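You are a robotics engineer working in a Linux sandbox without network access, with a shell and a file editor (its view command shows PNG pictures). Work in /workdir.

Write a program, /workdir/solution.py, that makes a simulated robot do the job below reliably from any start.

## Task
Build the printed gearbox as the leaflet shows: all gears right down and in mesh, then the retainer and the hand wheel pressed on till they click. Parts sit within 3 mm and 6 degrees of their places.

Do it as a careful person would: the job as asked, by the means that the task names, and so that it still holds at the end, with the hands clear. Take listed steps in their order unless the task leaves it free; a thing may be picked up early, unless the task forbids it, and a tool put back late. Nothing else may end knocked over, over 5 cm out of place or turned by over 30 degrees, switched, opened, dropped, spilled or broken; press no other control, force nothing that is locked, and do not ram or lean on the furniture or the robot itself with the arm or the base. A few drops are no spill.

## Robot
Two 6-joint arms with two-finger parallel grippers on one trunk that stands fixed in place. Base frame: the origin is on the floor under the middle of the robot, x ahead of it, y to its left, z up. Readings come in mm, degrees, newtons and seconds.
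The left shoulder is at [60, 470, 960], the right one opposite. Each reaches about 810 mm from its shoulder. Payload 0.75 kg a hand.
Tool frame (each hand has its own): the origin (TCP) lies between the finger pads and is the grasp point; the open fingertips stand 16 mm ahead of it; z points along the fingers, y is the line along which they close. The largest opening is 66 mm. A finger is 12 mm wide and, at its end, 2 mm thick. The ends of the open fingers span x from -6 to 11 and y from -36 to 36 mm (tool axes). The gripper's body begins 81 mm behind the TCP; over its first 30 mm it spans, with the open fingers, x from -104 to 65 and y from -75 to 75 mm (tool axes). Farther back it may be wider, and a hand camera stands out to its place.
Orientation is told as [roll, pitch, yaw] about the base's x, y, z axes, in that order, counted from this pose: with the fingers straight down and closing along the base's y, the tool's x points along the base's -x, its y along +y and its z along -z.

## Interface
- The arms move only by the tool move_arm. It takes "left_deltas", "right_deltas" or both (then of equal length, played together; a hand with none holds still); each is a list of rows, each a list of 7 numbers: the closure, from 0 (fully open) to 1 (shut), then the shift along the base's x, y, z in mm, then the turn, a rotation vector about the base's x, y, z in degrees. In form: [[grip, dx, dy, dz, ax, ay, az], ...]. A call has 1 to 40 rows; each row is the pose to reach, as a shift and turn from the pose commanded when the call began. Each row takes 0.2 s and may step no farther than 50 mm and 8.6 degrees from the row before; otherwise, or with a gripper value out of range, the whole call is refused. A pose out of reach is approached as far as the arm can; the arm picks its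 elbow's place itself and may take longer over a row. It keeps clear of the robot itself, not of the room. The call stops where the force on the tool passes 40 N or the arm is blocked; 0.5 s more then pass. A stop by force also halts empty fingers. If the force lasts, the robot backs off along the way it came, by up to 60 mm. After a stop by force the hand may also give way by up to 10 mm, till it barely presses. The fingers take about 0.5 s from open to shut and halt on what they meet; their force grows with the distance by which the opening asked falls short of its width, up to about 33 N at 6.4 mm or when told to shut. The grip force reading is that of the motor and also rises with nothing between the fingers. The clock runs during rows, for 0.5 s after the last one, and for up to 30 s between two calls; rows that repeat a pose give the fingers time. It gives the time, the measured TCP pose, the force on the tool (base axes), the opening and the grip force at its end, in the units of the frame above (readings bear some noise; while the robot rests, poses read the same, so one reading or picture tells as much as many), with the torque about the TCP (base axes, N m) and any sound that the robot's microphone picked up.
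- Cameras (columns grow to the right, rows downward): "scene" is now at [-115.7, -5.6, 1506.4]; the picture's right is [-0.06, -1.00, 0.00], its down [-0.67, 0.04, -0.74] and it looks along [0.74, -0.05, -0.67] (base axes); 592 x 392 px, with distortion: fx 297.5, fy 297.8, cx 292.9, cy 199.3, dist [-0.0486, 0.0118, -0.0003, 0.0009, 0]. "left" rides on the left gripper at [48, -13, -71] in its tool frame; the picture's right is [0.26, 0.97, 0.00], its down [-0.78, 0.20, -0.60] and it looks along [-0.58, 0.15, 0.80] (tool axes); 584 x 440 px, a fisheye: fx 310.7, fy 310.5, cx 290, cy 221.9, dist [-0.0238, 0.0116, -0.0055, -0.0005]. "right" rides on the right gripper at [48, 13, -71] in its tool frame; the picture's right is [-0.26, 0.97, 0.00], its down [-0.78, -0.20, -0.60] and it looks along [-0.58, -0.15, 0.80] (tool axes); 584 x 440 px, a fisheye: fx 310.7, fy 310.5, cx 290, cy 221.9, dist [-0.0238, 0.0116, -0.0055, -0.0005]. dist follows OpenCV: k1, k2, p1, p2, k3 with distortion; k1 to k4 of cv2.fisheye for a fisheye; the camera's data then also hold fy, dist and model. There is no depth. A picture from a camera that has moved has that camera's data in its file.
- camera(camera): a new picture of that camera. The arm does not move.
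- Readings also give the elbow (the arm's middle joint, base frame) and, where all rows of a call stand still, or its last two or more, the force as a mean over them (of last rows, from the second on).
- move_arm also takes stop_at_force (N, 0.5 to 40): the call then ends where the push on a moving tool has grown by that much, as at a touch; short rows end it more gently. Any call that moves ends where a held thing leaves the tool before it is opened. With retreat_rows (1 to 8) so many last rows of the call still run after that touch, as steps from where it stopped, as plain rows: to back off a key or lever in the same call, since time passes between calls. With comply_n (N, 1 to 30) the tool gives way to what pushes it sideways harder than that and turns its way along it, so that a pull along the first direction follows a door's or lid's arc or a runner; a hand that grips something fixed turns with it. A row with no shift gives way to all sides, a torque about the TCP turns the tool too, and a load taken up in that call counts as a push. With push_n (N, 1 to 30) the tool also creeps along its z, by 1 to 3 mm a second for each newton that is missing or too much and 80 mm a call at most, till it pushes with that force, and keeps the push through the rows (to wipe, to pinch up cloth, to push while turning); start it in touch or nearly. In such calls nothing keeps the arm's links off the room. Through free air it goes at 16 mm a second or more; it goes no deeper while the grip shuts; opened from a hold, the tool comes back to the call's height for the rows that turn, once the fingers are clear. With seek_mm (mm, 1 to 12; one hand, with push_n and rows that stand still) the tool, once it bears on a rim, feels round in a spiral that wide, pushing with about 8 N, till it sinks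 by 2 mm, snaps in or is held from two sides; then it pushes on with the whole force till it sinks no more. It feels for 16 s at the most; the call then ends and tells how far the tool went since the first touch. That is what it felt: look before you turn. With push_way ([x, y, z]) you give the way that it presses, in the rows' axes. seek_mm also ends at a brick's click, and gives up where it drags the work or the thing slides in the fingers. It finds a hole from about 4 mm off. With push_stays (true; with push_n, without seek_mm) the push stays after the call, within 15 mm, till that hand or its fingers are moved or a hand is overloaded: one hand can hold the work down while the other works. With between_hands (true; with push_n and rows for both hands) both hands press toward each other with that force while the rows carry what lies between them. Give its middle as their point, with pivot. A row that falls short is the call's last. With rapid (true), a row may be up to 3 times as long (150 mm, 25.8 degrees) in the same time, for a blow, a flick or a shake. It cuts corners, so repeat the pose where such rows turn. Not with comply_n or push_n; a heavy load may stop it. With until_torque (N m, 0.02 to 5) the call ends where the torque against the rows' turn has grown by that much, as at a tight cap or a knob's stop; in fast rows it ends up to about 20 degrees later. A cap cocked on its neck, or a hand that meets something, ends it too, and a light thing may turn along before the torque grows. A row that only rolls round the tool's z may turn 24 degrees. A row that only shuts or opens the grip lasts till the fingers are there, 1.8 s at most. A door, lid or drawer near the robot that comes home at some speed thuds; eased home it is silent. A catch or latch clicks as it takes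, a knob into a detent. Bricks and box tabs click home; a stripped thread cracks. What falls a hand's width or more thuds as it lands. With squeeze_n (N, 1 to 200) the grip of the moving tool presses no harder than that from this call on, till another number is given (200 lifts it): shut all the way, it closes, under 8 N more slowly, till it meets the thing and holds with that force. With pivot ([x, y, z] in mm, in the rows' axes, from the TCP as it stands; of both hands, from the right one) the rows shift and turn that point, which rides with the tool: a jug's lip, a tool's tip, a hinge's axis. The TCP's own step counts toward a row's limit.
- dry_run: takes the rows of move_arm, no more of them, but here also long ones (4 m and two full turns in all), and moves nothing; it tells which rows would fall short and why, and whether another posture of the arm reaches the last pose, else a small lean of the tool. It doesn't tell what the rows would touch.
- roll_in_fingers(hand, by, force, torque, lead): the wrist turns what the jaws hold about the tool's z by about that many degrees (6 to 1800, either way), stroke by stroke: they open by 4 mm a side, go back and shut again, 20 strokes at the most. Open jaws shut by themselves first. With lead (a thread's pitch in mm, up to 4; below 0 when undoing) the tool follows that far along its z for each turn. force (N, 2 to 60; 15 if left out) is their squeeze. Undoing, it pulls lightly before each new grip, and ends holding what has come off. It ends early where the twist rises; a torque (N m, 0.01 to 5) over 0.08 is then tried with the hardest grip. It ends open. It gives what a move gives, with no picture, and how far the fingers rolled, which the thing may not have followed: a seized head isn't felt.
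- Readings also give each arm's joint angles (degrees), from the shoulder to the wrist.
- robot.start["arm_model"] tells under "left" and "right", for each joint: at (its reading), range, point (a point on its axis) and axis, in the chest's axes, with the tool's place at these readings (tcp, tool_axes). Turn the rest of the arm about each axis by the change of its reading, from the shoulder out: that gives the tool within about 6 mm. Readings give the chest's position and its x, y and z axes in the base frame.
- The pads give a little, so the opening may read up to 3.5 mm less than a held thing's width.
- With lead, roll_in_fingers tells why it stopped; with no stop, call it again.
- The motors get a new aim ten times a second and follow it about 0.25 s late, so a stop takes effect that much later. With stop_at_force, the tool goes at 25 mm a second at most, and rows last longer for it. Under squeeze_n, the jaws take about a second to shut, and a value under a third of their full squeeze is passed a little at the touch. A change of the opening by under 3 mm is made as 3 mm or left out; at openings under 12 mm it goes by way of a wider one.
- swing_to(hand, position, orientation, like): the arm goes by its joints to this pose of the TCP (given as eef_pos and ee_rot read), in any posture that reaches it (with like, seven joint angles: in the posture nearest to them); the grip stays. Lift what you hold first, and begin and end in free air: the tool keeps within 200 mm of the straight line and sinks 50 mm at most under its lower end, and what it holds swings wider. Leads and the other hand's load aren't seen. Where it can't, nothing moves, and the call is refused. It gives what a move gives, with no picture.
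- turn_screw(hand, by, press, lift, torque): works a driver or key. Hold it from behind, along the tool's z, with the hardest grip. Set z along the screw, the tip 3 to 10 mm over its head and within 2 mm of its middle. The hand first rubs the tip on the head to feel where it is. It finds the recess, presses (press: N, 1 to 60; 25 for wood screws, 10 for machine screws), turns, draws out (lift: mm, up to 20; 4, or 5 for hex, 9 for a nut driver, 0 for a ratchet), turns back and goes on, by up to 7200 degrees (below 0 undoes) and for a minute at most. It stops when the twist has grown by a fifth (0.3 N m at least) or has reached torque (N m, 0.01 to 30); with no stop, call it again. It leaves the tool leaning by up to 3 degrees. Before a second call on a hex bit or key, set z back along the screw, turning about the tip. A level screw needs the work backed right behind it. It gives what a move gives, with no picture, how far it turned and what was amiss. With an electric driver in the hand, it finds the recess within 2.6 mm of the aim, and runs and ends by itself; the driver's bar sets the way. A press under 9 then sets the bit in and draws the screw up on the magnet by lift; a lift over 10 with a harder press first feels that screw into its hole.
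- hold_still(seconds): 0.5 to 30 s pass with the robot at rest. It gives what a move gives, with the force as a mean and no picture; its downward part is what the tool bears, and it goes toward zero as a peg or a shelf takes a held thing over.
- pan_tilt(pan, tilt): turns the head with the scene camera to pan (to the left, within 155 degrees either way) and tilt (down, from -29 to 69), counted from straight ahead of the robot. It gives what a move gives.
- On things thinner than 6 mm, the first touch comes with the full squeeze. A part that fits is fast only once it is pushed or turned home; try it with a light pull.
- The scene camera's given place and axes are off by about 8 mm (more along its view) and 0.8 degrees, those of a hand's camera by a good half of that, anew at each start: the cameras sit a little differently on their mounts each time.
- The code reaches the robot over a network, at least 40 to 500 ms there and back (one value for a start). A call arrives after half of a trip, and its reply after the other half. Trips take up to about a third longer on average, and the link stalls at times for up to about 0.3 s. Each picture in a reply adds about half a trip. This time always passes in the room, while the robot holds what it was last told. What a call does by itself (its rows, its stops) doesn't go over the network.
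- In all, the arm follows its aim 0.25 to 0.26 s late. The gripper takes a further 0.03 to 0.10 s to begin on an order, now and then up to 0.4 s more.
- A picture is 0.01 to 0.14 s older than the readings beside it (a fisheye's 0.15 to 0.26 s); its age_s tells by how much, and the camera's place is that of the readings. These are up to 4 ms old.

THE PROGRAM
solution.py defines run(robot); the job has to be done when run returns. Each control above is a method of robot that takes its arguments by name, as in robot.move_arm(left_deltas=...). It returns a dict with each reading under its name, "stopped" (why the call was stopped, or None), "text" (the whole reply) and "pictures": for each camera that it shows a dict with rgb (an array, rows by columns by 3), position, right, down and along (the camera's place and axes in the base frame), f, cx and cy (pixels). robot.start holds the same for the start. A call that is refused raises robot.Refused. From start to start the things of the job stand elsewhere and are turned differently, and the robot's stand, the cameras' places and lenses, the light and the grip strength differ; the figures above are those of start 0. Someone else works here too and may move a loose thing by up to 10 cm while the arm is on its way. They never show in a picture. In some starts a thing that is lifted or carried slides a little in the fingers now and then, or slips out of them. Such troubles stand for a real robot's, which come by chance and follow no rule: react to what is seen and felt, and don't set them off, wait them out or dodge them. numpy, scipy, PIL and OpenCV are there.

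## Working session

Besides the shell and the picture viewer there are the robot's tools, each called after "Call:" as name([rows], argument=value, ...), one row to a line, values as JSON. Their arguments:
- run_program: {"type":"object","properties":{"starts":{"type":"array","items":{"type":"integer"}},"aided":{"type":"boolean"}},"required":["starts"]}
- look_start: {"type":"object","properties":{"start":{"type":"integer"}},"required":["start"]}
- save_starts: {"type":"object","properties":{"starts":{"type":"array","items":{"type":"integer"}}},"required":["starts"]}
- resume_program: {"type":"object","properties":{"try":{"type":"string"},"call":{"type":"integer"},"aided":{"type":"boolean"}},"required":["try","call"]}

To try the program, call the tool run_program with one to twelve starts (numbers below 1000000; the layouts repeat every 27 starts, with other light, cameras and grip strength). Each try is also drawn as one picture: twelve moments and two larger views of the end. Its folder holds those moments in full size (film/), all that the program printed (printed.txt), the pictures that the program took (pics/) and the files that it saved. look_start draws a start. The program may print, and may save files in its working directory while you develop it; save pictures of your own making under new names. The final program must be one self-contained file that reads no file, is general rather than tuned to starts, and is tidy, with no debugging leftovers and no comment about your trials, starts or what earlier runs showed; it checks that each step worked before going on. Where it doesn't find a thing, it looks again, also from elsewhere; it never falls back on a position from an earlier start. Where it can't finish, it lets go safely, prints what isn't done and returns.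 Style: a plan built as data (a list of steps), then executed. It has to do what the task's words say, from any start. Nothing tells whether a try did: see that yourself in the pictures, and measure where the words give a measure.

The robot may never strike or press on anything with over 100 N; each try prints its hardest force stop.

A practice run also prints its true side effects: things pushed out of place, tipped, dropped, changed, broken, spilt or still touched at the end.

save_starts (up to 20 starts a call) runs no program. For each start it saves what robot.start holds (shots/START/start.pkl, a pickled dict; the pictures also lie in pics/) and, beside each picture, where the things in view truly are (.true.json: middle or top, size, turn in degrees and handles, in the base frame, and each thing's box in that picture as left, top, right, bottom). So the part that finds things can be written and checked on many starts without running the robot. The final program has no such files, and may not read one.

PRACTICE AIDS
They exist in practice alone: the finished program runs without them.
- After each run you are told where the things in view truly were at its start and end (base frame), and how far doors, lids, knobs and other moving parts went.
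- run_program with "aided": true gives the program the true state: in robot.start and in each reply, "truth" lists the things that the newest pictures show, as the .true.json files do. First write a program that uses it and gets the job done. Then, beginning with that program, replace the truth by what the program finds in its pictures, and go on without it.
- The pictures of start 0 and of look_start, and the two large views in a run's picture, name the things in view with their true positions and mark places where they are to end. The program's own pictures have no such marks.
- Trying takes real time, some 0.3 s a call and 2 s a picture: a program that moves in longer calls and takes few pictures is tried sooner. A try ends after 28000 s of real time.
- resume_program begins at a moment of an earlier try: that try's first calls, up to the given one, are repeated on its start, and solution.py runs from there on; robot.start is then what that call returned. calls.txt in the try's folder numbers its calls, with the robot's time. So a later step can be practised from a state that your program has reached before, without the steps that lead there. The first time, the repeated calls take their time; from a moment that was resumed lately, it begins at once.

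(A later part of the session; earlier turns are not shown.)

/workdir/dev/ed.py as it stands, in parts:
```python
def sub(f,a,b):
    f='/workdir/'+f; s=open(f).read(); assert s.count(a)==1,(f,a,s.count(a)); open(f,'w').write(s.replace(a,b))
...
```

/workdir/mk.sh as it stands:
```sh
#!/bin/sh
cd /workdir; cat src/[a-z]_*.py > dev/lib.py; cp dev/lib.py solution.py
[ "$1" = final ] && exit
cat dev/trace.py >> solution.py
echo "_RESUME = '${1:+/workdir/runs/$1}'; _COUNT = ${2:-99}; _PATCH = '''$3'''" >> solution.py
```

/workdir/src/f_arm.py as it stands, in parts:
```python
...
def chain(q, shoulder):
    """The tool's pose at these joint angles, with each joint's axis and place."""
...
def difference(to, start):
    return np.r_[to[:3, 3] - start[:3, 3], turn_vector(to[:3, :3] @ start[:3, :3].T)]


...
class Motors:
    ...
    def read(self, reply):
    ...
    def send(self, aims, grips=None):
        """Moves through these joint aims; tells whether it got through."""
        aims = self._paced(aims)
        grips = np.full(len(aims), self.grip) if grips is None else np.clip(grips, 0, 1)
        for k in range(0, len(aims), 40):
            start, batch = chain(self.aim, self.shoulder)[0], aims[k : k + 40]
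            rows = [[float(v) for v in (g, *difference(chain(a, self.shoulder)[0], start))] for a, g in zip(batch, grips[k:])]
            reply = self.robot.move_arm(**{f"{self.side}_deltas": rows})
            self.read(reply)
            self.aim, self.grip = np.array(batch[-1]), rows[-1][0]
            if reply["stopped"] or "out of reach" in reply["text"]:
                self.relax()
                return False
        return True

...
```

Call:
run_program(starts=[121,123,124,125,129,130,131,132,133,134,136,137], aided=true)

```text
start 121: the program ran to its end; ended at 516 s after 279 calls; force stops 0; side effects: none; picture: runs/035_start121/film.png
truly, at the start (base frame, mm): sun gear middle [442.0, 246.0, 779.0], turned -65.0 degrees; planet gear middle [446.0, -93.0, 762.0], turned -35.0 degrees; planet gear middle [472.0, -155.0, 762.0], turned -73.0 degrees; planet gear middle [628.0, -65.0, 762.0], turned -56.0 degrees; ring gear middle [610.0, 256.0, 757.0], turned 10.0 degrees; three-armed retainer middle [600.0, -157.0, 763.0], turned -70.0 degrees; hand wheel middle [418.0, 173.0, 757.0], turned 31.0 degrees; teal t-shirt middle [565.0, 523.0, 779.0], its own corners (two of the hem, then the upper outer ends) [[561.0, 443.0, 746.0], [542.0, 519.0, 745.0], [664.0, 540.0, 745.0], [492.0, 463.0, 747.0]], the middle of its top edge [618.0, 614.0, 745.0], 17% lying open; folded teal t-shirt middle [522.0, -400.0, 792.0], turned -90.0 degrees; washing tub middle [575.0, 515.0, 770.0], turned 0.0 degrees; folded teal t-shirt middle [533.0, -401.0, 771.0], turned -89.0 degrees; folded teal t-shirt middle [524.0, -398.0, 750.0], turned -91.0 degrees
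truly, at the end (base frame, mm): sun gear middle [557.0, 45.0, 789.0], turned -86.0 degrees; planet gear middle [587.0, 45.0, 772.0], turned 11.0 degrees; planet gear middle [543.0, 71.0, 772.0], turned -50.0 degrees; planet gear middle [541.0, 19.0, 772.0], turned -52.0 degrees; ring gear middle [556.0, 45.0, 767.0], turned -13.0 degrees; three-armed retainer middle [552.0, 54.0, 788.0], turned 29.0 degrees; hand wheel middle [557.0, 45.0, 816.0], turned 121.0 degrees; folded teal t-shirt middle [522.0, -400.0, 792.0], turned -90.0 degrees; folded teal t-shirt middle [533.0, -401.0, 771.0], turned -89.0 degrees; folded teal t-shirt middle [524.0, -398.0, 750.0], turned -91.0 degrees; teal t-shirt middle [565.0, 523.0, 779.0], its own corners (two of the hem, then the upper outer ends) [[561.0, 443.0, 746.0], [542.0, 519.0, 745.0], [664.0, 540.0, 745.0], [492.0, 463.0, 747.0]], the middle of its top edge [618.0, 614.0, 745.0], 17% lying open; washing tub middle [575.0, 515.0, 770.0], turned 0.0 degrees; gearbox base middle [557.0, 45.0, 771.0], turned -91.0 degrees; gearbox kit board middle [550.0, 40.0, 745.0], turned -90.0 degrees
The gearbox is built.

start 123: the program ran to its end; ended at 526 s after 277 calls; force stops 0; side effects: none; picture: runs/035_start123/film.png
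truly, at the start (base frame, mm): sun gear middle [402.0, 103.0, 773.0], turned -131.0 degrees; planet gear middle [487.0, -165.0, 762.0], turned -71.0 degrees; planet gear middle [472.0, -255.0, 762.0], turned -73.0 degrees; planet gear middle [628.0, -165.0, 762.0], turned -56.0 degrees; ring gear middle [590.0, 120.0, 757.0], turned -86.0 degrees; three-armed retainer middle [600.0, -257.0, 763.0], turned -70.0 degrees; hand wheel middle [478.0, 58.0, 759.0], turned -90.0 degrees; gearbox base middle [555.0, -60.0, 771.0], turned -90.0 degrees; gearbox kit board middle [550.0, -60.0, 745.0], turned -90.0 degrees; teal t-shirt middle [565.0, 423.0, 779.0], its own corners (two of the hem, then the upper outer ends) [[561.0, 343.0, 746.0], [542.0, 419.0, 745.0], [664.0, 440.0, 745.0], [492.0, 363.0, 747.0]], the middle of its top edge [618.0, 514.0, 745.0], 17% lying open; washing tub middle [575.0, 415.0, 770.0], turned 0.0 degrees
truly, at the end (base frame, mm): sun gear middle [557.0, -57.0, 789.0], turned -159.0 degrees; planet gear middle [587.0, -59.0, 772.0], turned -71.0 degrees; planet gear middle [541.0, -82.0, 772.0], turned -75.0 degrees; planet gear middle [544.0, -31.0, 772.0], turned -74.0 degrees; ring gear middle [557.0, -56.0, 767.0], turned -122.0 degrees; three-armed retainer middle [568.0, -58.0, 788.0], turned -93.0 degrees; hand wheel middle [557.0, -57.0, 816.0], turned -93.0 degrees; teal t-shirt middle [565.0, 423.0, 779.0], its own corners (two of the hem, then the upper outer ends) [[561.0, 343.0, 746.0], [542.0, 419.0, 745.0], [664.0, 440.0, 745.0], [492.0, 363.0, 747.0]], the middle of its top edge [618.0, 514.0, 745.0], 17% lying open; folded teal t-shirt middle [522.0, -500.0, 792.0], turned -90.0 degrees; washing tub middle [575.0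, 415.0, 770.0], turned 0.0 degrees; folded teal t-shirt middle [533.0, -501.0, 771.0], turned -89.0 degrees; folded teal t-shirt middle [524.0, -498.0, 750.0], turned -91.0 degrees; boxed spool middle [350.0, 746.0, 1055.0], turned 0.0 degrees; gearbox base middle [557.0, -57.0, 771.0], turned -93.0 degrees; gearbox kit board middle [550.0, -60.0, 745.0], turned -90.0 degrees; boxed spool middle [435.0, 754.0, 1055.0], turned 0.0 degrees
The gearbox is built.

start 124: the program ran to its end; ended at 557 s after 296 calls; force stops 0; side effects: none; picture: runs/035_start124/film.png
truly, at the start (base frame, mm): sun gear middle [404.0, 158.0, 769.0], turned -60.0 degrees; planet gear middle [417.0, -124.0, 759.0], turned 124.0 degrees; planet gear middle [472.0, -205.0, 762.0], turned -73.0 degrees; planet gear middle [628.0, -115.0, 762.0], turned -56.0 degrees; ring gear middle [595.0, 125.0, 757.0], turned 96.0 degrees; three-armed retainer middle [600.0, -207.0, 763.0], turned -70.0 degrees; hand wheel middle [478.0, 108.0, 759.0], turned -90.0 degrees; folded teal t-shirt middle [522.0, -450.0, 792.0], turned -90.0 degrees; folded teal t-shirt middle [533.0, -451.0, 771.0], turned -89.0 degrees; folded teal t-shirt middle [524.0, -448.0, 750.0], turned -91.0 degrees; gearbox base middle [555.0, -10.0, 771.0], turned -90.0 degrees; gearbox kit board middle [550.0, -10.0, 745.0], turned -90.0 degrees
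truly, at the end (base frame, mm): sun gear middle [554.0, -10.0, 789.0], turned -97.0 degrees; planet gear middle [538.0, -35.0, 772.0], turned 166.0 degrees; planet gear middle [584.0, -11.0, 772.0], turned 18.0 degrees; planet gear middle [541.0, 17.0, 772.0], turned -43.0 degrees; ring gear middle [555.0, -10.0, 767.0], turned 88.0 degrees; three-armed retainer middle [549.0, 0.0, 788.0], turned 27.0 degrees; hand wheel middle [554.0, -10.0, 816.0], turned -64.0 degrees; folded teal t-shirt middle [522.0, -450.0, 792.0], turned -90.0 degrees; folded teal t-shirt middle [533.0, -451.0, 771.0], turned -89.0 degrees; folded teal t-shirt middle [524.0, -448.0, 750.0], turned -91.0 degrees; teal t-shirt middle [565.0, 473.0, 779.0], its own corners (two of the hem, then the upper outer ends) [[561.0, 393.0, 746.0], [542.0, 469.0, 745.0], [664.0, 490.0, 745.0], [492.0, 413.0, 747.0]], the middle of its top edge [618.0, 564.0, 745.0], 17% lying open; washing tub middle [575.0, 465.0, 770.0], turned 0.0 degrees; gearbox base middle [554.0, -10.0, 771.0], turned -93.0 degrees; gearbox kit board middle [550.0, -10.0, 745.0], turned -90.0 degrees
The gearbox is built.

start 125: the program ran to its end; ended at 583 s after 289 calls; force stops 0; side effects: none; picture: runs/035_start125/film.png
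truly, at the start (base frame, mm): sun gear middle [484.0, 160.0, 779.0], turned 4.0 degrees; planet gear middle [406.0, -89.0, 757.0], turned 55.0 degrees; planet gear middle [472.0, -205.0, 762.0], turned -73.0 degrees; planet gear middle [628.0, -115.0, 762.0], turned -56.0 degrees; ring gear middle [606.0, 163.0, 757.0], turned 46.0 degrees; three-armed retainer middle [600.0, -206.0, 763.0], turned -70.0 degrees; hand wheel middle [417.0, 132.0, 756.0], turned -149.0 degrees; folded teal t-shirt middle [522.0, -450.0, 792.0], turned -90.0 degrees; folded teal t-shirt middle [533.0, -451.0, 771.0], turned -89.0 degrees; folded teal t-shirt middle [525.0, -447.0, 750.0], turned -91.0 degrees
truly, at the end (base frame, mm): sun gear middle [556.0, -7.0, 789.0], turned -27.0 degrees; planet gear middle [540.0, -32.0, 772.0], turned 99.0 degrees; planet gear middle [541.0, 19.0, 772.0], turned -52.0 degrees; planet gear middle [586.0, -8.0, 772.0], turned 8.0 degrees; ring gear middle [556.0, -7.0, 767.0], turned 37.0 degrees; three-armed retainer middle [551.0, 3.0, 788.0], turned 29.0 degrees; hand wheel middle [556.0, -7.0, 816.0], turned -38.0 degrees; folded teal t-shirt middle [522.0, -450.0, 792.0], turned -90.0 degrees; folded teal t-shirt middle [533.0, -451.0, 771.0], turned -89.0 degrees; folded teal t-shirt middle [525.0, -447.0, 750.0], turned -91.0 degrees; teal t-shirt middle [565.0, 474.0, 779.0], its own corners (two of the hem, then the upper outer ends) [[560.0, 393.0, 746.0], [542.0, 469.0, 745.0], [663.0, 490.0, 745.0], [492.0, 413.0, 747.0]], the middle of its top edge [618.0, 564.0, 745.0], 17% lying open; washing tub middle [575.0, 465.0, 770.0], turned 0.0 degrees; gearbox base middle [556.0, -7.0, 771.0], turned -91.0 degrees; gearbox kit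 board middle [550.0, -10.0, 745.0], turned -90.0 degrees
The gearbox is built.

start 129: the program ran to its end; ended at 560 s after 273 calls; force stops 0; side effects: none; picture: runs/035_start129/film.png
truly, at the start (base frame, mm): sun gear middle [472.0, 245.0, 779.0], turned -79.0 degrees; planet gear middle [475.0, -75.0, 762.0], turned -90.0 degrees; planet gear middle [472.0, -155.0, 762.0], turned -73.0 degrees; planet gear middle [628.0, -65.0, 762.0], turned -56.0 degrees; ring gear middle [577.0, 245.0, 757.0], turned -111.0 degrees; three-armed retainer middle [600.0, -157.0, 763.0], turned -70.0 degrees; hand wheel middle [448.0, 172.0, 759.0], turned -14.0 degrees; teal t-shirt middle [565.0, 523.0, 779.0], its own corners (two of the hem, then the upper outer ends) [[561.0, 443.0, 746.0], [542.0, 519.0, 745.0], [664.0, 540.0, 745.0], [492.0, 463.0, 747.0]], the middle of its top edge [618.0, 614.0, 745.0], 17% lying open; washing tub middle [575.0, 515.0, 770.0], turned 0.0 degrees; folded teal t-shirt middle [522.0, -400.0, 792.0], turned -90.0 degrees; folded teal t-shirt middle [533.0, -401.0, 771.0], turned -89.0 degrees; gearbox base middle [555.0, 40.0, 771.0], turned -90.0 degrees; gearbox kit board middle [550.0, 40.0, 745.0], turned -90.0 degrees; folded teal t-shirt middle [524.0, -398.0, 750.0], turned -91.0 degrees; gearbox leaflet middle [803.0, 109.0, 873.0], turned -93.0 degrees
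truly, at the end (base frame, mm): sun gear middle [561.0, 45.0, 789.0], turned -101.0 degrees; planet gear middle [591.0, 44.0, 772.0], turned -98.0 degrees; planet gear middle [547.0, 72.0, 772.0], turned -40.0 degrees; planet gear middle [545.0, 20.0, 772.0], turned -39.0 degrees; ring gear middle [562.0, 45.0, 767.0], turned -130.0 degrees; three-armed retainer middle [556.0, 55.0, 788.0], turned 28.0 degrees; hand wheel middle [561.0, 45.0, 816.0], turned -5.0 degrees; folded teal t-shirt middle [522.0, -400.0, 792.0], turned -90.0 degrees; folded teal t-shirt middle [533.0, -401.0, 771.0], turned -89.0 degrees; folded teal t-shirt middle [524.0, -398.0, 750.0], turned -91.0 degrees; teal t-shirt middle [565.0, 523.0, 779.0], its own corners (two of the hem, then the upper outer ends) [[561.0, 443.0, 746.0], [542.0, 519.0, 745.0], [664.0, 540.0, 745.0], [492.0, 463.0, 747.0]], the middle of its top edge [618.0, 614.0, 745.0], 17% lying open; washing tub middle [575.0, 515.0, 770.0], turned 0.0 degrees; gearbox base middle [561.0, 45.0, 771.0], turned -92.0 degrees; gearbox kit board middle [550.0, 40.0, 745.0], turned -90.0 degrees
The gearbox is built.

start 130: the program ran to its end; ended at 566 s after 283 calls; force stops 0; side effects: none; picture: runs/035_start130/film.png
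truly, at the start (base frame, mm): sun gear middle [466.0, 118.0, 779.0], turned -79.0 degrees; planet gear middle [395.0, -142.0, 752.0], turned 145.0 degrees; planet gear middle [414.0, -242.0, 758.0], turned 132.0 degrees; planet gear middle [628.0, -165.0, 762.0], turned -56.0 degrees; ring gear middle [599.0, 158.0, 757.0], turned -155.0 degrees; three-armed retainer middle [600.0, -257.0, 763.0], turned -70.0 degrees; hand wheel middle [451.0, 49.0, 759.0], turned -10.0 degrees; gearbox base middle [555.0, -60.0, 771.0], turned -90.0 degrees; gearbox kit board middle [550.0, -60.0, 745.0], turned -90.0 degrees; folded teal t-shirt middle [522.0, -500.0, 792.0], turned -90.0 degrees; folded teal t-shirt middle [533.0, -501.0, 771.0], turned -89.0 degrees; folded teal t-shirt middle [524.0, -498.0, 750.0], turned -91.0 degrees
truly, at the end (base frame, mm): sun gear middle [555.0, -60.0, 789.0], turned -79.0 degrees; planet gear middle [540.0, -34.0, 772.0], turned 153.0 degrees; planet gear middle [540.0, -86.0, 772.0], turned 153.0 degrees; planet gear middle [585.0, -61.0, 772.0], turned -89.0 degrees; ring gear middle [555.0, -62.0, 767.0], turned 135.0 degrees; three-armed retainer middle [566.0, -61.0, 788.0], turned -91.0 degrees; hand wheel middle [555.0, -60.0, 816.0], turned -2.0 degrees; teal t-shirt middle [565.0, 423.0, 779.0], its own corners (two of the hem, then the upper outer ends) [[561.0, 343.0, 746.0], [542.0, 419.0, 745.0], [664.0, 440.0, 745.0], [492.0, 363.0, 747.0]], the middle of its top edge [618.0, 514.0, 745.0], 17% lying open; folded teal t-shirt middle [522.0, -500.0, 792.0], turned -90.0 degrees; folded teal t-shirt middle [533.0, -501.0, 771.0], turned -89.0 degrees; washing tub middle [575.0, 415.0, 770.0], turned 0.0 degrees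; folded teal t-shirt middle [524.0, -498.0, 750.0], turned -91.0 degrees; gearbox base middle [555.0, -60.0, 771.0], turned -91.0 degrees; boxed spool middle [350.0, 746.0, 1055.0], turned 0.0 degrees; gearbox kit board middle [550.0, -60.0, 745.0], turned -90.0 degrees; boxed spool middle [435.0, 754.0, 1055.0], turned 0.0 degrees
The gearbox is built.

start 131: the program ran to its end; ended at 524 s after 268 calls; force stops 0; side effects: none; picture: runs/035_start131/film.png
truly, at the start (base frame, mm): sun gear middle [444.0, 110.0, 779.0], turned 23.0 degrees; planet gear middle [397.0, -150.0, 752.0], turned -88.0 degrees; planet gear middle [472.0, -255.0, 762.0], turned -73.0 degrees; planet gear middle [628.0, -165.0, 762.0], turned -56.0 degrees; ring gear middle [571.0, 91.0, 757.0], turned 5.0 degrees; three-armed retainer middle [600.0, -256.0, 763.0], turned -70.0 degrees; hand wheel middle [478.0, 58.0, 759.0], turned -90.0 degrees; gearbox base middle [555.0, -60.0, 771.0], turned -90.0 degrees; gearbox kit board middle [550.0, -60.0, 745.0], turned -90.0 degrees; teal t-shirt middle [565.0, 424.0, 779.0], its own corners (two of the hem, then the upper outer ends) [[560.0, 343.0, 746.0], [542.0, 419.0, 745.0], [663.0, 440.0, 745.0], [492.0, 363.0, 747.0]], the middle of its top edge [618.0, 514.0, 745.0], 17% lying open
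truly, at the end (base frame, mm): sun gear middle [557.0, -60.0, 789.0], turned 27.0 degrees; planet gear middle [586.0, -61.0, 772.0], turned -73.0 degrees; planet gear middle [542.0, -87.0, 772.0], turned -41.0 degrees; planet gear middle [542.0, -35.0, 772.0], turned -73.0 degrees; ring gear middle [557.0, -61.0, 767.0], turned -28.0 degrees; three-armed retainer middle [567.0, -61.0, 788.0], turned -91.0 degrees; hand wheel middle [557.0, -60.0, 816.0], turned -95.0 degrees; teal t-shirt middle [565.0, 424.0, 779.0], its own corners (two of the hem, then the upper outer ends) [[560.0, 343.0, 746.0], [542.0, 419.0, 745.0], [663.0, 440.0, 745.0], [492.0, 363.0, 747.0]], the middle of its top edge [618.0, 514.0, 745.0], 17% lying open; folded teal t-shirt middle [522.0, -500.0, 792.0], turned -90.0 degrees; washing tub middle [575.0, 415.0, 770.0], turned 0.0 degrees; folded teal t-shirt middle [533.0, -501.0, 771.0], turned -89.0 degrees; folded teal t-shirt middle [525.0, -497.0, 750.0], turned -91.0 degrees; gearbox base middle [556.0, -61.0, 771.0], turned -91.0 degrees; boxed spool middle [350.0, 746.0, 1055.0], turned 0.0 degrees; gearbox kit board middle [550.0, -60.0, 745.0], turned -90.0 degrees; boxed spool middle [435.0, 754.0, 1055.0], turned 0.0 degrees
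The gearbox is built.

start 132: the program ran to its end; ended at 522 s after 260 calls; force stops 0; side effects: none; picture: runs/035_start132/film.png
truly, at the start (base frame, mm): sun gear middle [439.0, 93.0, 779.0], turned 138.0 degrees; planet gear middle [442.0, -141.0, 762.0], turned 32.0 degrees; planet gear middle [472.0, -255.0, 762.0], turned -73.0 degrees; planet gear middle [628.0, -165.0, 762.0], turned -56.0 degrees; ring gear middle [625.0, 92.0, 757.0], turned 89.0 degrees; three-armed retainer middle [600.0, -257.0, 763.0], turned -70.0 degrees; hand wheel middle [496.0, 73.0, 759.0], turned -170.0 degrees; teal t-shirt middle [565.0, 423.0, 779.0], its own corners (two of the hem, then the upper outer ends) [[561.0, 343.0, 746.0], [542.0, 419.0, 745.0], [664.0, 440.0, 745.0], [492.0, 363.0, 747.0]], the middle of its top edge [618.0, 514.0, 745.0], 17% lying open; gearbox base middle [555.0, -60.0, 771.0], turned -90.0 degrees; washing tub middle [575.0, 415.0, 770.0], turned 0.0 degrees; gearbox kit board middle [550.0, -60.0, 745.0], turned -90.0 degrees
truly, at the end (base frame, mm): sun gear middle [558.0, -60.0, 789.0], turned 148.0 degrees; planet gear middle [544.0, -33.0, 772.0], turned 44.0 degrees; planet gear middle [542.0, -85.0, 772.0], turned -77.0 degrees; planet gear middle [587.0, -60.0, 772.0], turned -76.0 degrees; ring gear middle [558.0, -59.0, 767.0], turned 78.0 degrees; three-armed retainer middle [569.0, -60.0, 788.0], turned -91.0 degrees; hand wheel middle [558.0, -60.0, 816.0], turned 172.0 degrees; teal t-shirt middle [565.0, 423.0, 779.0], its own corners (two of the hem, then the upper outer ends) [[561.0, 343.0, 746.0], [542.0, 419.0, 745.0], [664.0, 440.0, 745.0], [492.0, 363.0, 747.0]], the middle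 of its top edge [618.0, 514.0, 745.0], 17% lying open; folded teal t-shirt middle [522.0, -500.0, 792.0], turned -90.0 degrees; folded teal t-shirt middle [533.0, -501.0, 771.0], turned -89.0 degrees; washing tub middle [575.0, 415.0, 770.0], turned 0.0 degrees; folded teal t-shirt middle [524.0, -498.0, 750.0], turned -91.0 degrees; boxed spool middle [350.0, 746.0, 1055.0], turned 0.0 degrees; gearbox base middle [558.0, -59.0, 771.0], turned -91.0 degrees; gearbox kit board middle [550.0, -60.0, 745.0], turned -90.0 degrees; boxed spool middle [435.0, 754.0, 1055.0], turned 0.0 degrees
The gearbox is built.

start 133: the program ran to its end; ended at 631 s after 283 calls; force stops 0; side effects: none; picture: runs/035_start133/film.png
truly, at the start (base frame, mm): sun gear middle [399.0, 246.0, 769.0], turned -41.0 degrees; planet gear middle [427.0, -83.0, 762.0], turned -175.0 degrees; planet gear middle [439.0, -156.0, 762.0], turned 72.0 degrees; planet gear middle [628.0, -65.0, 762.0], turned -56.0 degrees; ring gear middle [590.0, 220.0, 757.0], turned -86.0 degrees; three-armed retainer middle [600.0, -156.0, 763.0], turned -70.0 degrees; hand wheel middle [476.0, 203.0, 759.0], turned 93.0 degrees; folded teal t-shirt middle [522.0, -400.0, 792.0], turned -90.0 degrees; folded teal t-shirt middle [533.0, -401.0, 771.0], turned -89.0 degrees; gearbox base middle [555.0, 40.0, 771.0], turned -90.0 degrees; teal t-shirt middle [565.0, 524.0, 779.0], its own corners (two of the hem, then the upper outer ends) [[560.0, 443.0, 746.0], [542.0, 519.0, 745.0], [663.0, 540.0, 745.0], [492.0, 463.0, 747.0]], the middle of its top edge [618.0, 614.0, 745.0], 17% lying open; gearbox kit board middle [550.0, 40.0, 745.0], turned -90.0 degrees; folded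 teal t-shirt middle [525.0, -397.0, 750.0], turned -91.0 degrees; washing tub middle [575.0, 515.0, 770.0], turned 0.0 degrees
truly, at the end (base frame, mm): sun gear middle [556.0, 38.0, 789.0], turned -60.0 degrees; planet gear middle [586.0, 37.0, 772.0], turned -167.0 degrees; planet gear middle [543.0, 65.0, 772.0], turned 102.0 degrees; planet gear middle [541.0, 13.0, 772.0], turned -47.0 degrees; ring gear middle [556.0, 38.0, 767.0], turned -122.0 degrees; three-armed retainer middle [552.0, 48.0, 788.0], turned 28.0 degrees; hand wheel middle [556.0, 38.0, 816.0], turned 102.0 degrees; folded teal t-shirt middle [522.0, -400.0, 792.0], turned -90.0 degrees; folded teal t-shirt middle [533.0, -401.0, 771.0], turned -89.0 degrees; folded teal t-shirt middle [525.0, -397.0, 750.0], turned -91.0 degrees; teal t-shirt middle [565.0, 524.0, 779.0], its own corners (two of the hem, then the upper outer ends) [[560.0, 443.0, 746.0], [542.0, 519.0, 745.0], [663.0, 540.0, 745.0], [492.0, 463.0, 747.0]], the middle of its top edge [618.0, 614.0, 745.0], 17% lying open; washing tub middle [575.0, 515.0, 770.0], turned 0.0 degrees; gearbox base middle [557.0, 38.0, 771.0], turned -92.0 degrees; gearbox kit board middle [550.0, 40.0, 745.0], turned -90.0 degrees
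The gearbox is built.

start 134: the program ran to its end; ended at 580 s after 266 calls; force stops 0; side effects: none; picture: runs/035_start134/film.png
truly, at the start (base frame, mm): sun gear middle [398.0, 150.0, 769.0], turned 84.0 degrees; planet gear middle [405.0, -120.0, 752.0], turned -56.0 degrees; planet gear middle [429.0, -268.0, 762.0], turned -83.0 degrees; planet gear middle [628.0, -165.0, 762.0], turned -56.0 degrees; ring gear middle [598.0, 139.0, 757.0], turned 136.0 degrees; three-armed retainer middle [600.0, -256.0, 763.0], turned -70.0 degrees; hand wheel middle [454.0, 29.0, 759.0], turned 124.0 degrees; folded teal t-shirt middle [522.0, -500.0, 792.0], turned -90.0 degrees; folded teal t-shirt middle [533.0, -501.0, 771.0], turned -89.0 degrees; folded teal t-shirt middle [525.0, -497.0, 750.0], turned -91.0 degrees; teal t-shirt middle [565.0, 424.0, 779.0], its own corners (two of the hem, then the upper outer ends) [[560.0, 343.0, 746.0], [542.0, 419.0, 745.0], [663.0, 440.0, 745.0], [492.0, 363.0, 747.0]], the middle of its top edge [618.0, 514.0, 745.0], 17% lying open; gearbox base middle [555.0, -60.0, 771.0], turned -90.0 degrees; gearbox kit board middle [550.0, -60.0, 745.0], turned -90.0 degrees; washing tub middle [575.0, 415.0, 770.0], turned 0.0 degrees
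truly, at the end (base frame, mm): sun gear middle [557.0, -59.0, 789.0], turned 92.0 degrees; planet gear middle [542.0, -85.0, 772.0], turned -15.0 degrees; planet gear middle [587.0, -59.0, 772.0], turned -78.0 degrees; planet gear middle [542.0, -33.0, 772.0], turned -77.0 degrees; ring gear middle [557.0, -59.0, 767.0], turned 70.0 degrees; three-armed retainer middle [568.0, -59.0, 788.0], turned -90.0 degrees; hand wheel middle [557.0, -59.0, 816.0], turned 146.0 degrees; teal t-shirt middle [565.0, 424.0, 779.0], its own corners (two of the hem, then the upper outer ends) [[560.0, 343.0, 746.0], [542.0, 419.0, 745.0], [663.0, 440.0, 745.0], [492.0, 363.0, 747.0]], the middle of its top edge [618.0, 514.0, 745.0], 17% lying open; folded teal t-shirt middle [522.0, -500.0, 792.0], turned -90.0 degrees; washing tub middle [575.0, 415.0, 770.0], turned 0.0 degrees; folded teal t-shirt middle [533.0, -501.0, 771.0], turned -89.0 degrees; folded teal t-shirt middle [525.0, -497.0, 750.0], turned -91.0 degrees; gearbox base middle [557.0, -59.0, 771.0], turned -90.0 degrees; boxed spool middle [350.0, 746.0, 1055.0], turned 0.0 degrees; gearbox kit board middle [550.0, -60.0, 745.0], turned -90.0 degrees; boxed spool middle [435.0, 754.0, 1055.0], turned 0.0 degrees
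The gearbox is built.

start 136: the program ran to its end; ended at 524 s after 263 calls; force stops 0; side effects: none; picture: runs/035_start136/film.png
truly, at the start (base frame, mm): sun gear middle [407.0, 220.0, 769.0], turned -25.0 degrees; planet gear middle [406.0, -37.0, 757.0], turned 81.0 degrees; planet gear middle [472.0, -155.0, 762.0], turned -73.0 degrees; planet gear middle [628.0, -65.0, 762.0], turned -56.0 degrees; ring gear middle [596.0, 201.0, 757.0], turned 78.0 degrees; three-armed retainer middle [600.0, -157.0, 763.0], turned -70.0 degrees; hand wheel middle [471.0, 181.0, 759.0], turned -136.0 degrees; gearbox base middle [555.0, 40.0, 771.0], turned -90.0 degrees; gearbox kit board middle [550.0, 40.0, 745.0], turned -90.0 degrees; teal t-shirt middle [565.0, 523.0, 779.0], its own corners (two of the hem, then the upper outer ends) [[561.0, 443.0, 746.0], [542.0, 519.0, 745.0], [664.0, 540.0, 745.0], [492.0, 463.0, 747.0]], the middle of its top edge [618.0, 614.0, 745.0], 17% lying open; washing tub middle [575.0, 515.0, 770.0], turned 0.0 degrees; folded teal t-shirt middle [522.0, -400.0, 792.0], turned -90.0 degrees; folded teal t-shirt middle [533.0, -401.0, 771.0], turned -89.0 degrees
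truly, at the end (base frame, mm): sun gear middle [559.0, 41.0, 789.0], turned -51.0 degrees; planet gear middle [588.0, 38.0, 772.0], turned 115.0 degrees; planet gear middle [546.0, 69.0, 772.0], turned -37.0 degrees; planet gear middle [541.0, 17.0, 772.0], turned -35.0 degrees; ring gear middle [560.0, 41.0, 767.0], turned 79.0 degrees; three-armed retainer middle [554.0, 51.0, 788.0], turned 24.0 degrees; hand wheel middle [559.0, 41.0, 816.0], turned -119.0 degrees; folded teal t-shirt middle [522.0, -400.0, 792.0], turned -90.0 degrees; folded teal t-shirt middle [533.0, -401.0, 771.0], turned -89.0 degrees; folded teal t-shirt middle [524.0, -398.0, 750.0], turned -91.0 degrees; teal t-shirt middle [565.0, 523.0, 779.0], its own corners (two of the hem, then the upper outer ends) [[561.0, 443.0, 746.0], [542.0, 519.0, 745.0], [664.0, 540.0, 745.0], [492.0, 463.0, 747.0]], the middle of its top edge [618.0, 614.0, 745.0], 17% lying open; washing tub middle [575.0, 515.0, 770.0], turned 0.0 degrees; gearbox base middle [559.0, 41.0, 771.0], turned -96.0 degrees; gearbox kit board middle [550.0, 40.0, 745.0], turned -90.0 degrees
The gearbox is built.

start 137: the program ran to its end; ended at 505 s after 263 calls; force stops 0; side effects: none; picture: runs/035_start137/film.png
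truly, at the start (base frame, mm): sun gear middle [439.0, 141.0, 779.0], turned 22.0 degrees; planet gear middle [384.0, -176.0, 752.0], turned 31.0 degrees; planet gear middle [472.0, -255.0, 762.0], turned -73.0 degrees; planet gear middle [628.0, -165.0, 762.0], turned -56.0 degrees; ring gear middle [581.0, 100.0, 757.0], turned 86.0 degrees; three-armed retainer middle [600.0, -257.0, 763.0], turned -70.0 degrees; hand wheel middle [476.0, 76.0, 759.0], turned -113.0 degrees; folded teal t-shirt middle [522.0, -500.0, 792.0], turned -90.0 degrees; folded teal t-shirt middle [533.0, -501.0, 771.0], turned -89.0 degrees; folded teal t-shirt middle [524.0, -498.0, 750.0], turned -91.0 degrees; gearbox base middle [555.0, -60.0, 771.0], turned -90.0 degrees; gearbox kit board middle [550.0, -60.0, 745.0], turned -90.0 degrees
truly, at the end (base frame, mm): sun gear middle [558.0, -59.0, 789.0], turned 30.0 degrees; planet gear middle [543.0, -33.0, 772.0], turned 45.0 degrees; planet gear middle [543.0, -85.0, 772.0], turned -72.0 degrees; planet gear middle [588.0, -58.0, 772.0], turned -74.0 degrees; ring gear middle [559.0, -58.0, 767.0], turned 61.0 degrees; three-armed retainer middle [569.0, -59.0, 788.0], turned -88.0 degrees; hand wheel middle [558.0, -59.0, 816.0], turned -94.0 degrees; folded teal t-shirt middle [522.0, -500.0, 792.0], turned -90.0 degrees; teal t-shirt middle [565.0, 423.0, 779.0], its own corners (two of the hem, then the upper outer ends) [[561.0, 343.0, 746.0], [542.0, 419.0, 745.0], [664.0, 440.0, 745.0], [492.0, 363.0, 747.0]], the middle of its top edge [618.0, 514.0, 745.0], 17% lying open; folded teal t-shirt middle [533.0, -501.0, 771.0], turned -89.0 degrees; washing tub middle [575.0, 415.0, 770.0], turned 0.0 degrees; folded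 teal t-shirt middle [524.0, -498.0, 750.0], turned -91.0 degrees; gearbox base middle [558.0, -59.0, 771.0], turned -89.0 degrees; boxed spool middle [350.0, 746.0, 1055.0], turned 0.0 degrees; gearbox kit board middle [550.0, -60.0, 745.0], turned -90.0 degrees; boxed spool middle [435.0, 754.0, 1055.0], turned 0.0 degrees
The gearbox is built.
```

```bash
cd /workdir; python3 dev/sum.py 035
```

```text
121 | ok 279 calls 251+676s a0.99 h0.45 i0.52 | ee L.. L.. Rx.. R.x. L.. R..* L..*
123 | ok 277 calls 301+710s a1 h0.45 i0.49 | e R.x R.. Rx.. R.. L.. R.xx* R..*
124 | ok 296 calls 281+732s a1 h0.45 i0.56 | e L.. R.. Rxx.x.. R.. L.. R..* L..*
125 | ok 289 calls 286+734s a0.97 h0.42 i0.5 | ee L... Rx.. R.x. R.xx eL.. R.x* L/..*
129 | ok 273 calls 296+749s a1 h0.36 i0.49 | e L.. L... R.. Rx.xx L.. R..* L..*
130 | ok 283 calls 283+698s a1 h0.44 i0.46 | eeee R.. R.. R.. R.x L/.x R..* R..*
131 | ok 268 calls 291+700s a1 h0.43 i0.47 | - R.. R.. Rx.. R.. L.. R...* R..*
132 | ok 260 calls 238+653s a1 h0.42 i0.5 | - R.. Rx. R... R.. L.. R.x* R..*
133 | ok 283 calls 225+815s a1 h0.42 i0.51 | - L.. Lx.. R.. R.. eL.x Rx..x* eL..*
134 | ok 266 calls 263+709s a1 h0.48 i0.51 | e R.. R.. R.. R.. eL.. R...* R.*
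136 | ok 263 calls 264+705s a1 h0.48 i0.59 | e L.. L.x.. R.. R.. L.. R.x* L..*
137 | ok 263 calls 272+619s a1 h0.48 i0.49 | e Rx.. R.. R.. eR.. L.. R...* R..*
```

```bash
cd /workdir; rm -rf dev/src_v5; cp -r src dev/src_v5; python3 - <<'E'
import sys; sys.path.insert(0,'dev')
from ed import *
sub('src/f_arm.py',"            rows = [[float(v) for v in (g, *difference(chain(a, self.shoulder)[0], start))] for a, g in zip(batch, grips[k:])]",
"            rows = [np.r_[g, difference(chain(a, self.shoulder)[0], start)].tolist() for a, g in zip(batch, grips[k:])]")
E
./mk.sh final; python3 -c "
import solution; L=open('solution.py').read().split('\n'); print(len(L), max(map(len,L)))"; grep -n -i -E "truth|open\(|pickle|debug|trial|print\(|time\.|start [0-9]|todo" solution.py; grep -n "#" solution.py | grep -v "# ---" | cut -c1-150; sed -n '/def anchor/,/def trace_base/p' solution.py; tail -32 solution.py
```

```text
1925 125
1922:            print(f"Stopped: {trouble}. Not done: {'; '.join(undone) or 'nothing'}.")
1924:    print("The gearbox is built.")
218:    width: float = 0.0  # between the pads that hold it
219:    grips: tuple = ()  # best first: the height that the fingertips stay above, how far level fingers reach past its middle
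220:    grip_radius: float = 0.0  # from its axis to the middle of the grip
221:    seat: float = SEAT  # its height when it is home
222:    entry: float = 0.0  # its height where, on the way down, it meets what it has to fit
223:    play: float = 0.0  # degrees out of mesh that its pointed teeth put right
224:    gearing: float = 0.0  # how far it turns for each degree of the sun gear
226:    rests: tuple = (180,)  # the tilts, besides upright, at which it can lie on a level floor
339:    held: bool = False  # the pose is told in the camera's frame
340:    used: bool = True  # else it only hides what lies behind it
341:    match: float = 0.0  # the share of its edges in sight that the picture confirms
578:SAG = np.array([0, 2.28, 1.9, 11.7, 7.5, 0])  # degrees that a joint sinks for each kg m that it carries
579:DRAG = np.array([0, 1.48, 1.0, 0, 0, 0])  # degrees that friction holds it back for each kg m
580:STICK = np.array([0.09, 0.08, 0.08, 0.12, 0.13, 0.13])  # degrees that it does so without a load
581:STIFFNESS = np.array([4.0, 5.2, 3.3, 2.0, 2.4, 1.0])  # N m for each degree that an aim leads its joint
648:        self.bias = np.zeros((2, 6))  # what the lags have lately differed by, for joints going back and going on
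751:TIP = np.array([3.6, 0.0, 16.3])  # the middle of the fingertips, in the tool's frame
815:        self.offsets = np.zeros(6)  # true joint angles less their readings
816:        self.drift = np.eye(4)  # what the last sight of the base added to that
818:        self.part, self.hold = None, None  # the held part and its pose in the tool's frame
900:    seat: np.ndarray = None  # where on the base it has been put
902:    handicap: float = 0.0  # for lying in an unusual way
903:    far: float = np.inf  # from how far away it was last measured
1090:RELEASE = 7.0  # how much wider than a part the fingers open to let it go
1100:    hold: np.ndarray  # the part's pose in the tool's frame
1104:    seat: np.ndarray  # the spot's place on the base; None if the part is only set down, to be taken anew
1105:    drop: float  # how far short of its goal it has to be let go
1162:        self.failed = []  # grasps that came to nothing
1317:FIRST_LOOKS = [(330, 0, 15), (250, 35, 25), (230, -30, 25), (215, 0, 38)]  # distance, heading off the arm's line, lean
1318:SWEEP = block((40, -110, -230), (-240, -120, 0, 120, 240), [0])  # where to search, from the board's middle
1319:WORKSPACE, WORKSPACE_RADIUS = np.array([500.0, 0, 0]), 300  # what both arms reach
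1387:        self.luck = np.random.default_rng(0)  # varies a look that is repeated
    def anchor(self, view, least_share, load=None):
        """Corrects the camera's pose and the base's by the picture; tells how well the work showed, 0 if not well enough."""
        bench, guess, placed = self.bench, view.pose, [part for part in self.bench.placed() if part.used]
        fixed, maps = [bench.base, *placed], colour_maps(view, view.white)
        poses = [body.pose for body in fixed]
        shades = screens(*[body for body in [load, *bench.placed()] if body and body not in placed])
        for part in placed:
            part.doubt = (0.1, 0.1, 0.3, 0.1, 0.1, 3)
        tried = []

        def try_from(camera, gears):
            view.pose = camera
            for part, pose in zip(placed, gears):
                part.pose = pose
            fit(view, fixed + shades, (3, 3, 3, 0.6, 0.6, 1), (9, 7, 5, 4, 3, 2, 1.5, 1.2, 1.2))
            matched, seen = sum(body.match * body.seen for body in fixed), sum(body.seen for body in fixed)
            tried.append((matched / max(seen, 120), view.pose, [part.pose for part in placed]))
            tried.sort(key=lambda t: -t[0])

        def attempt(guesses):
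            for shift, gear_turn in guesses:
                gears = [spun(pose, gear_turn * part.kind.gearing) for part, pose in zip(placed, poses[1:])]
                try_from(shifted(guess, shift), gears)
            return tried[0][0]

        if attempt([(0, 0)]) < 0.56 and attempt([(0, 10), (0, -10)]) < 0.44:
            for radius in (7, 14) if load else (7,):
                attempt([(radius * direction(a), 0) for a in np.linspace(0, 360, radius - 1, endpoint=False)])
                for _ in range(2):
                    try_from(*tried[0][1:])
                if tried[0][0] > 0.44:
                    break
        match, view.pose, turned = tried[0]
        for part, pose, new in zip(placed, poses[1:], turned):
            part.pose = frame(turn(z=yaw_of(new)), pose[:3, 3])
        shares = np.array([colour_share(view, maps[kind.colour], body, [b for b in fixed + shades if b is not body])
                           for kind, body in zip([BASE, *[part.kind for part in placed]], fixed)])
        share = shares[:, 0] @ shares[:, 1] / (shares[:, 1].sum() + 1e-6)
        sighted = guess @ inverse(view.pose) @ bench.base.pose
        moved = np.linalg.norm(sighted[:3, 3] - bench.base.pose[:3, 3])
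        if match > (0.32 if moved < 5 else 0.4) and share > least_share:
            view.pose = bench.slide_base(sighted) @ view.pose
            return match + share
        view.pose = guess
        for body, pose in zip(fixed, poses):
            body.pose = pose
        return 0

    def trace_base(self, view):
            self.carry(hand, PARK[hand.side])


# ---------------------------------------------------------------- the plan

PLAN = [
    ("find the base and the parts", Job.find_all, ()),
    ("sun gear onto the centre pin", Job.install, (SUN, 1)),
    ("first planet gear onto a tall pin", Job.install, (PLANET, 1)),
    ("second planet gear onto a tall pin", Job.install, (PLANET, 2)),
    ("third planet gear onto a tall pin", Job.install, (PLANET, 3)),
    ("ring gear round the planets", Job.install, (RING, 1)),
    ("retainer pressed on till it clicks", Job.install, (RETAINER, 1)),
    ("hand wheel pressed on till it clicks", Job.install, (WHEEL, 1)),
    ("hands clear", Job.park, ()),
]


def run(robot):
    job = Job(robot)
    for number, (_, action, arguments) in enumerate(PLAN):
        try:
            action(job, *arguments)
        except Exception as trouble:
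            undone = [name for name, _, _ in PLAN[number:]]
                job.recover()
                job.park()
                undone.pop()
            print(f"Stopped: {trouble}. Not done: {'; '.join(undone) or 'nothing'}.")
            return
    print("The gearbox is built.")
```

```bash
cd /workdir; wc -l solution.py; ls runs | tail -5; cat mk.sh; python3 -c "import solution; print('ok')"
```

```text
1924 solution.py
035_start132
035_start133
035_start134
035_start136
035_start137
#!/bin/sh
cd /workdir; cat src/[a-z]_*.py > dev/lib.py; cp dev/lib.py solution.py
[ "$1" = final ] && exit
cat dev/trace.py >> solution.py
echo "_RESUME = '${1:+/workdir/runs/$1}'; _COUNT = ${2:-99}; _PATCH = '''$3'''" >> solution.py
ok
```

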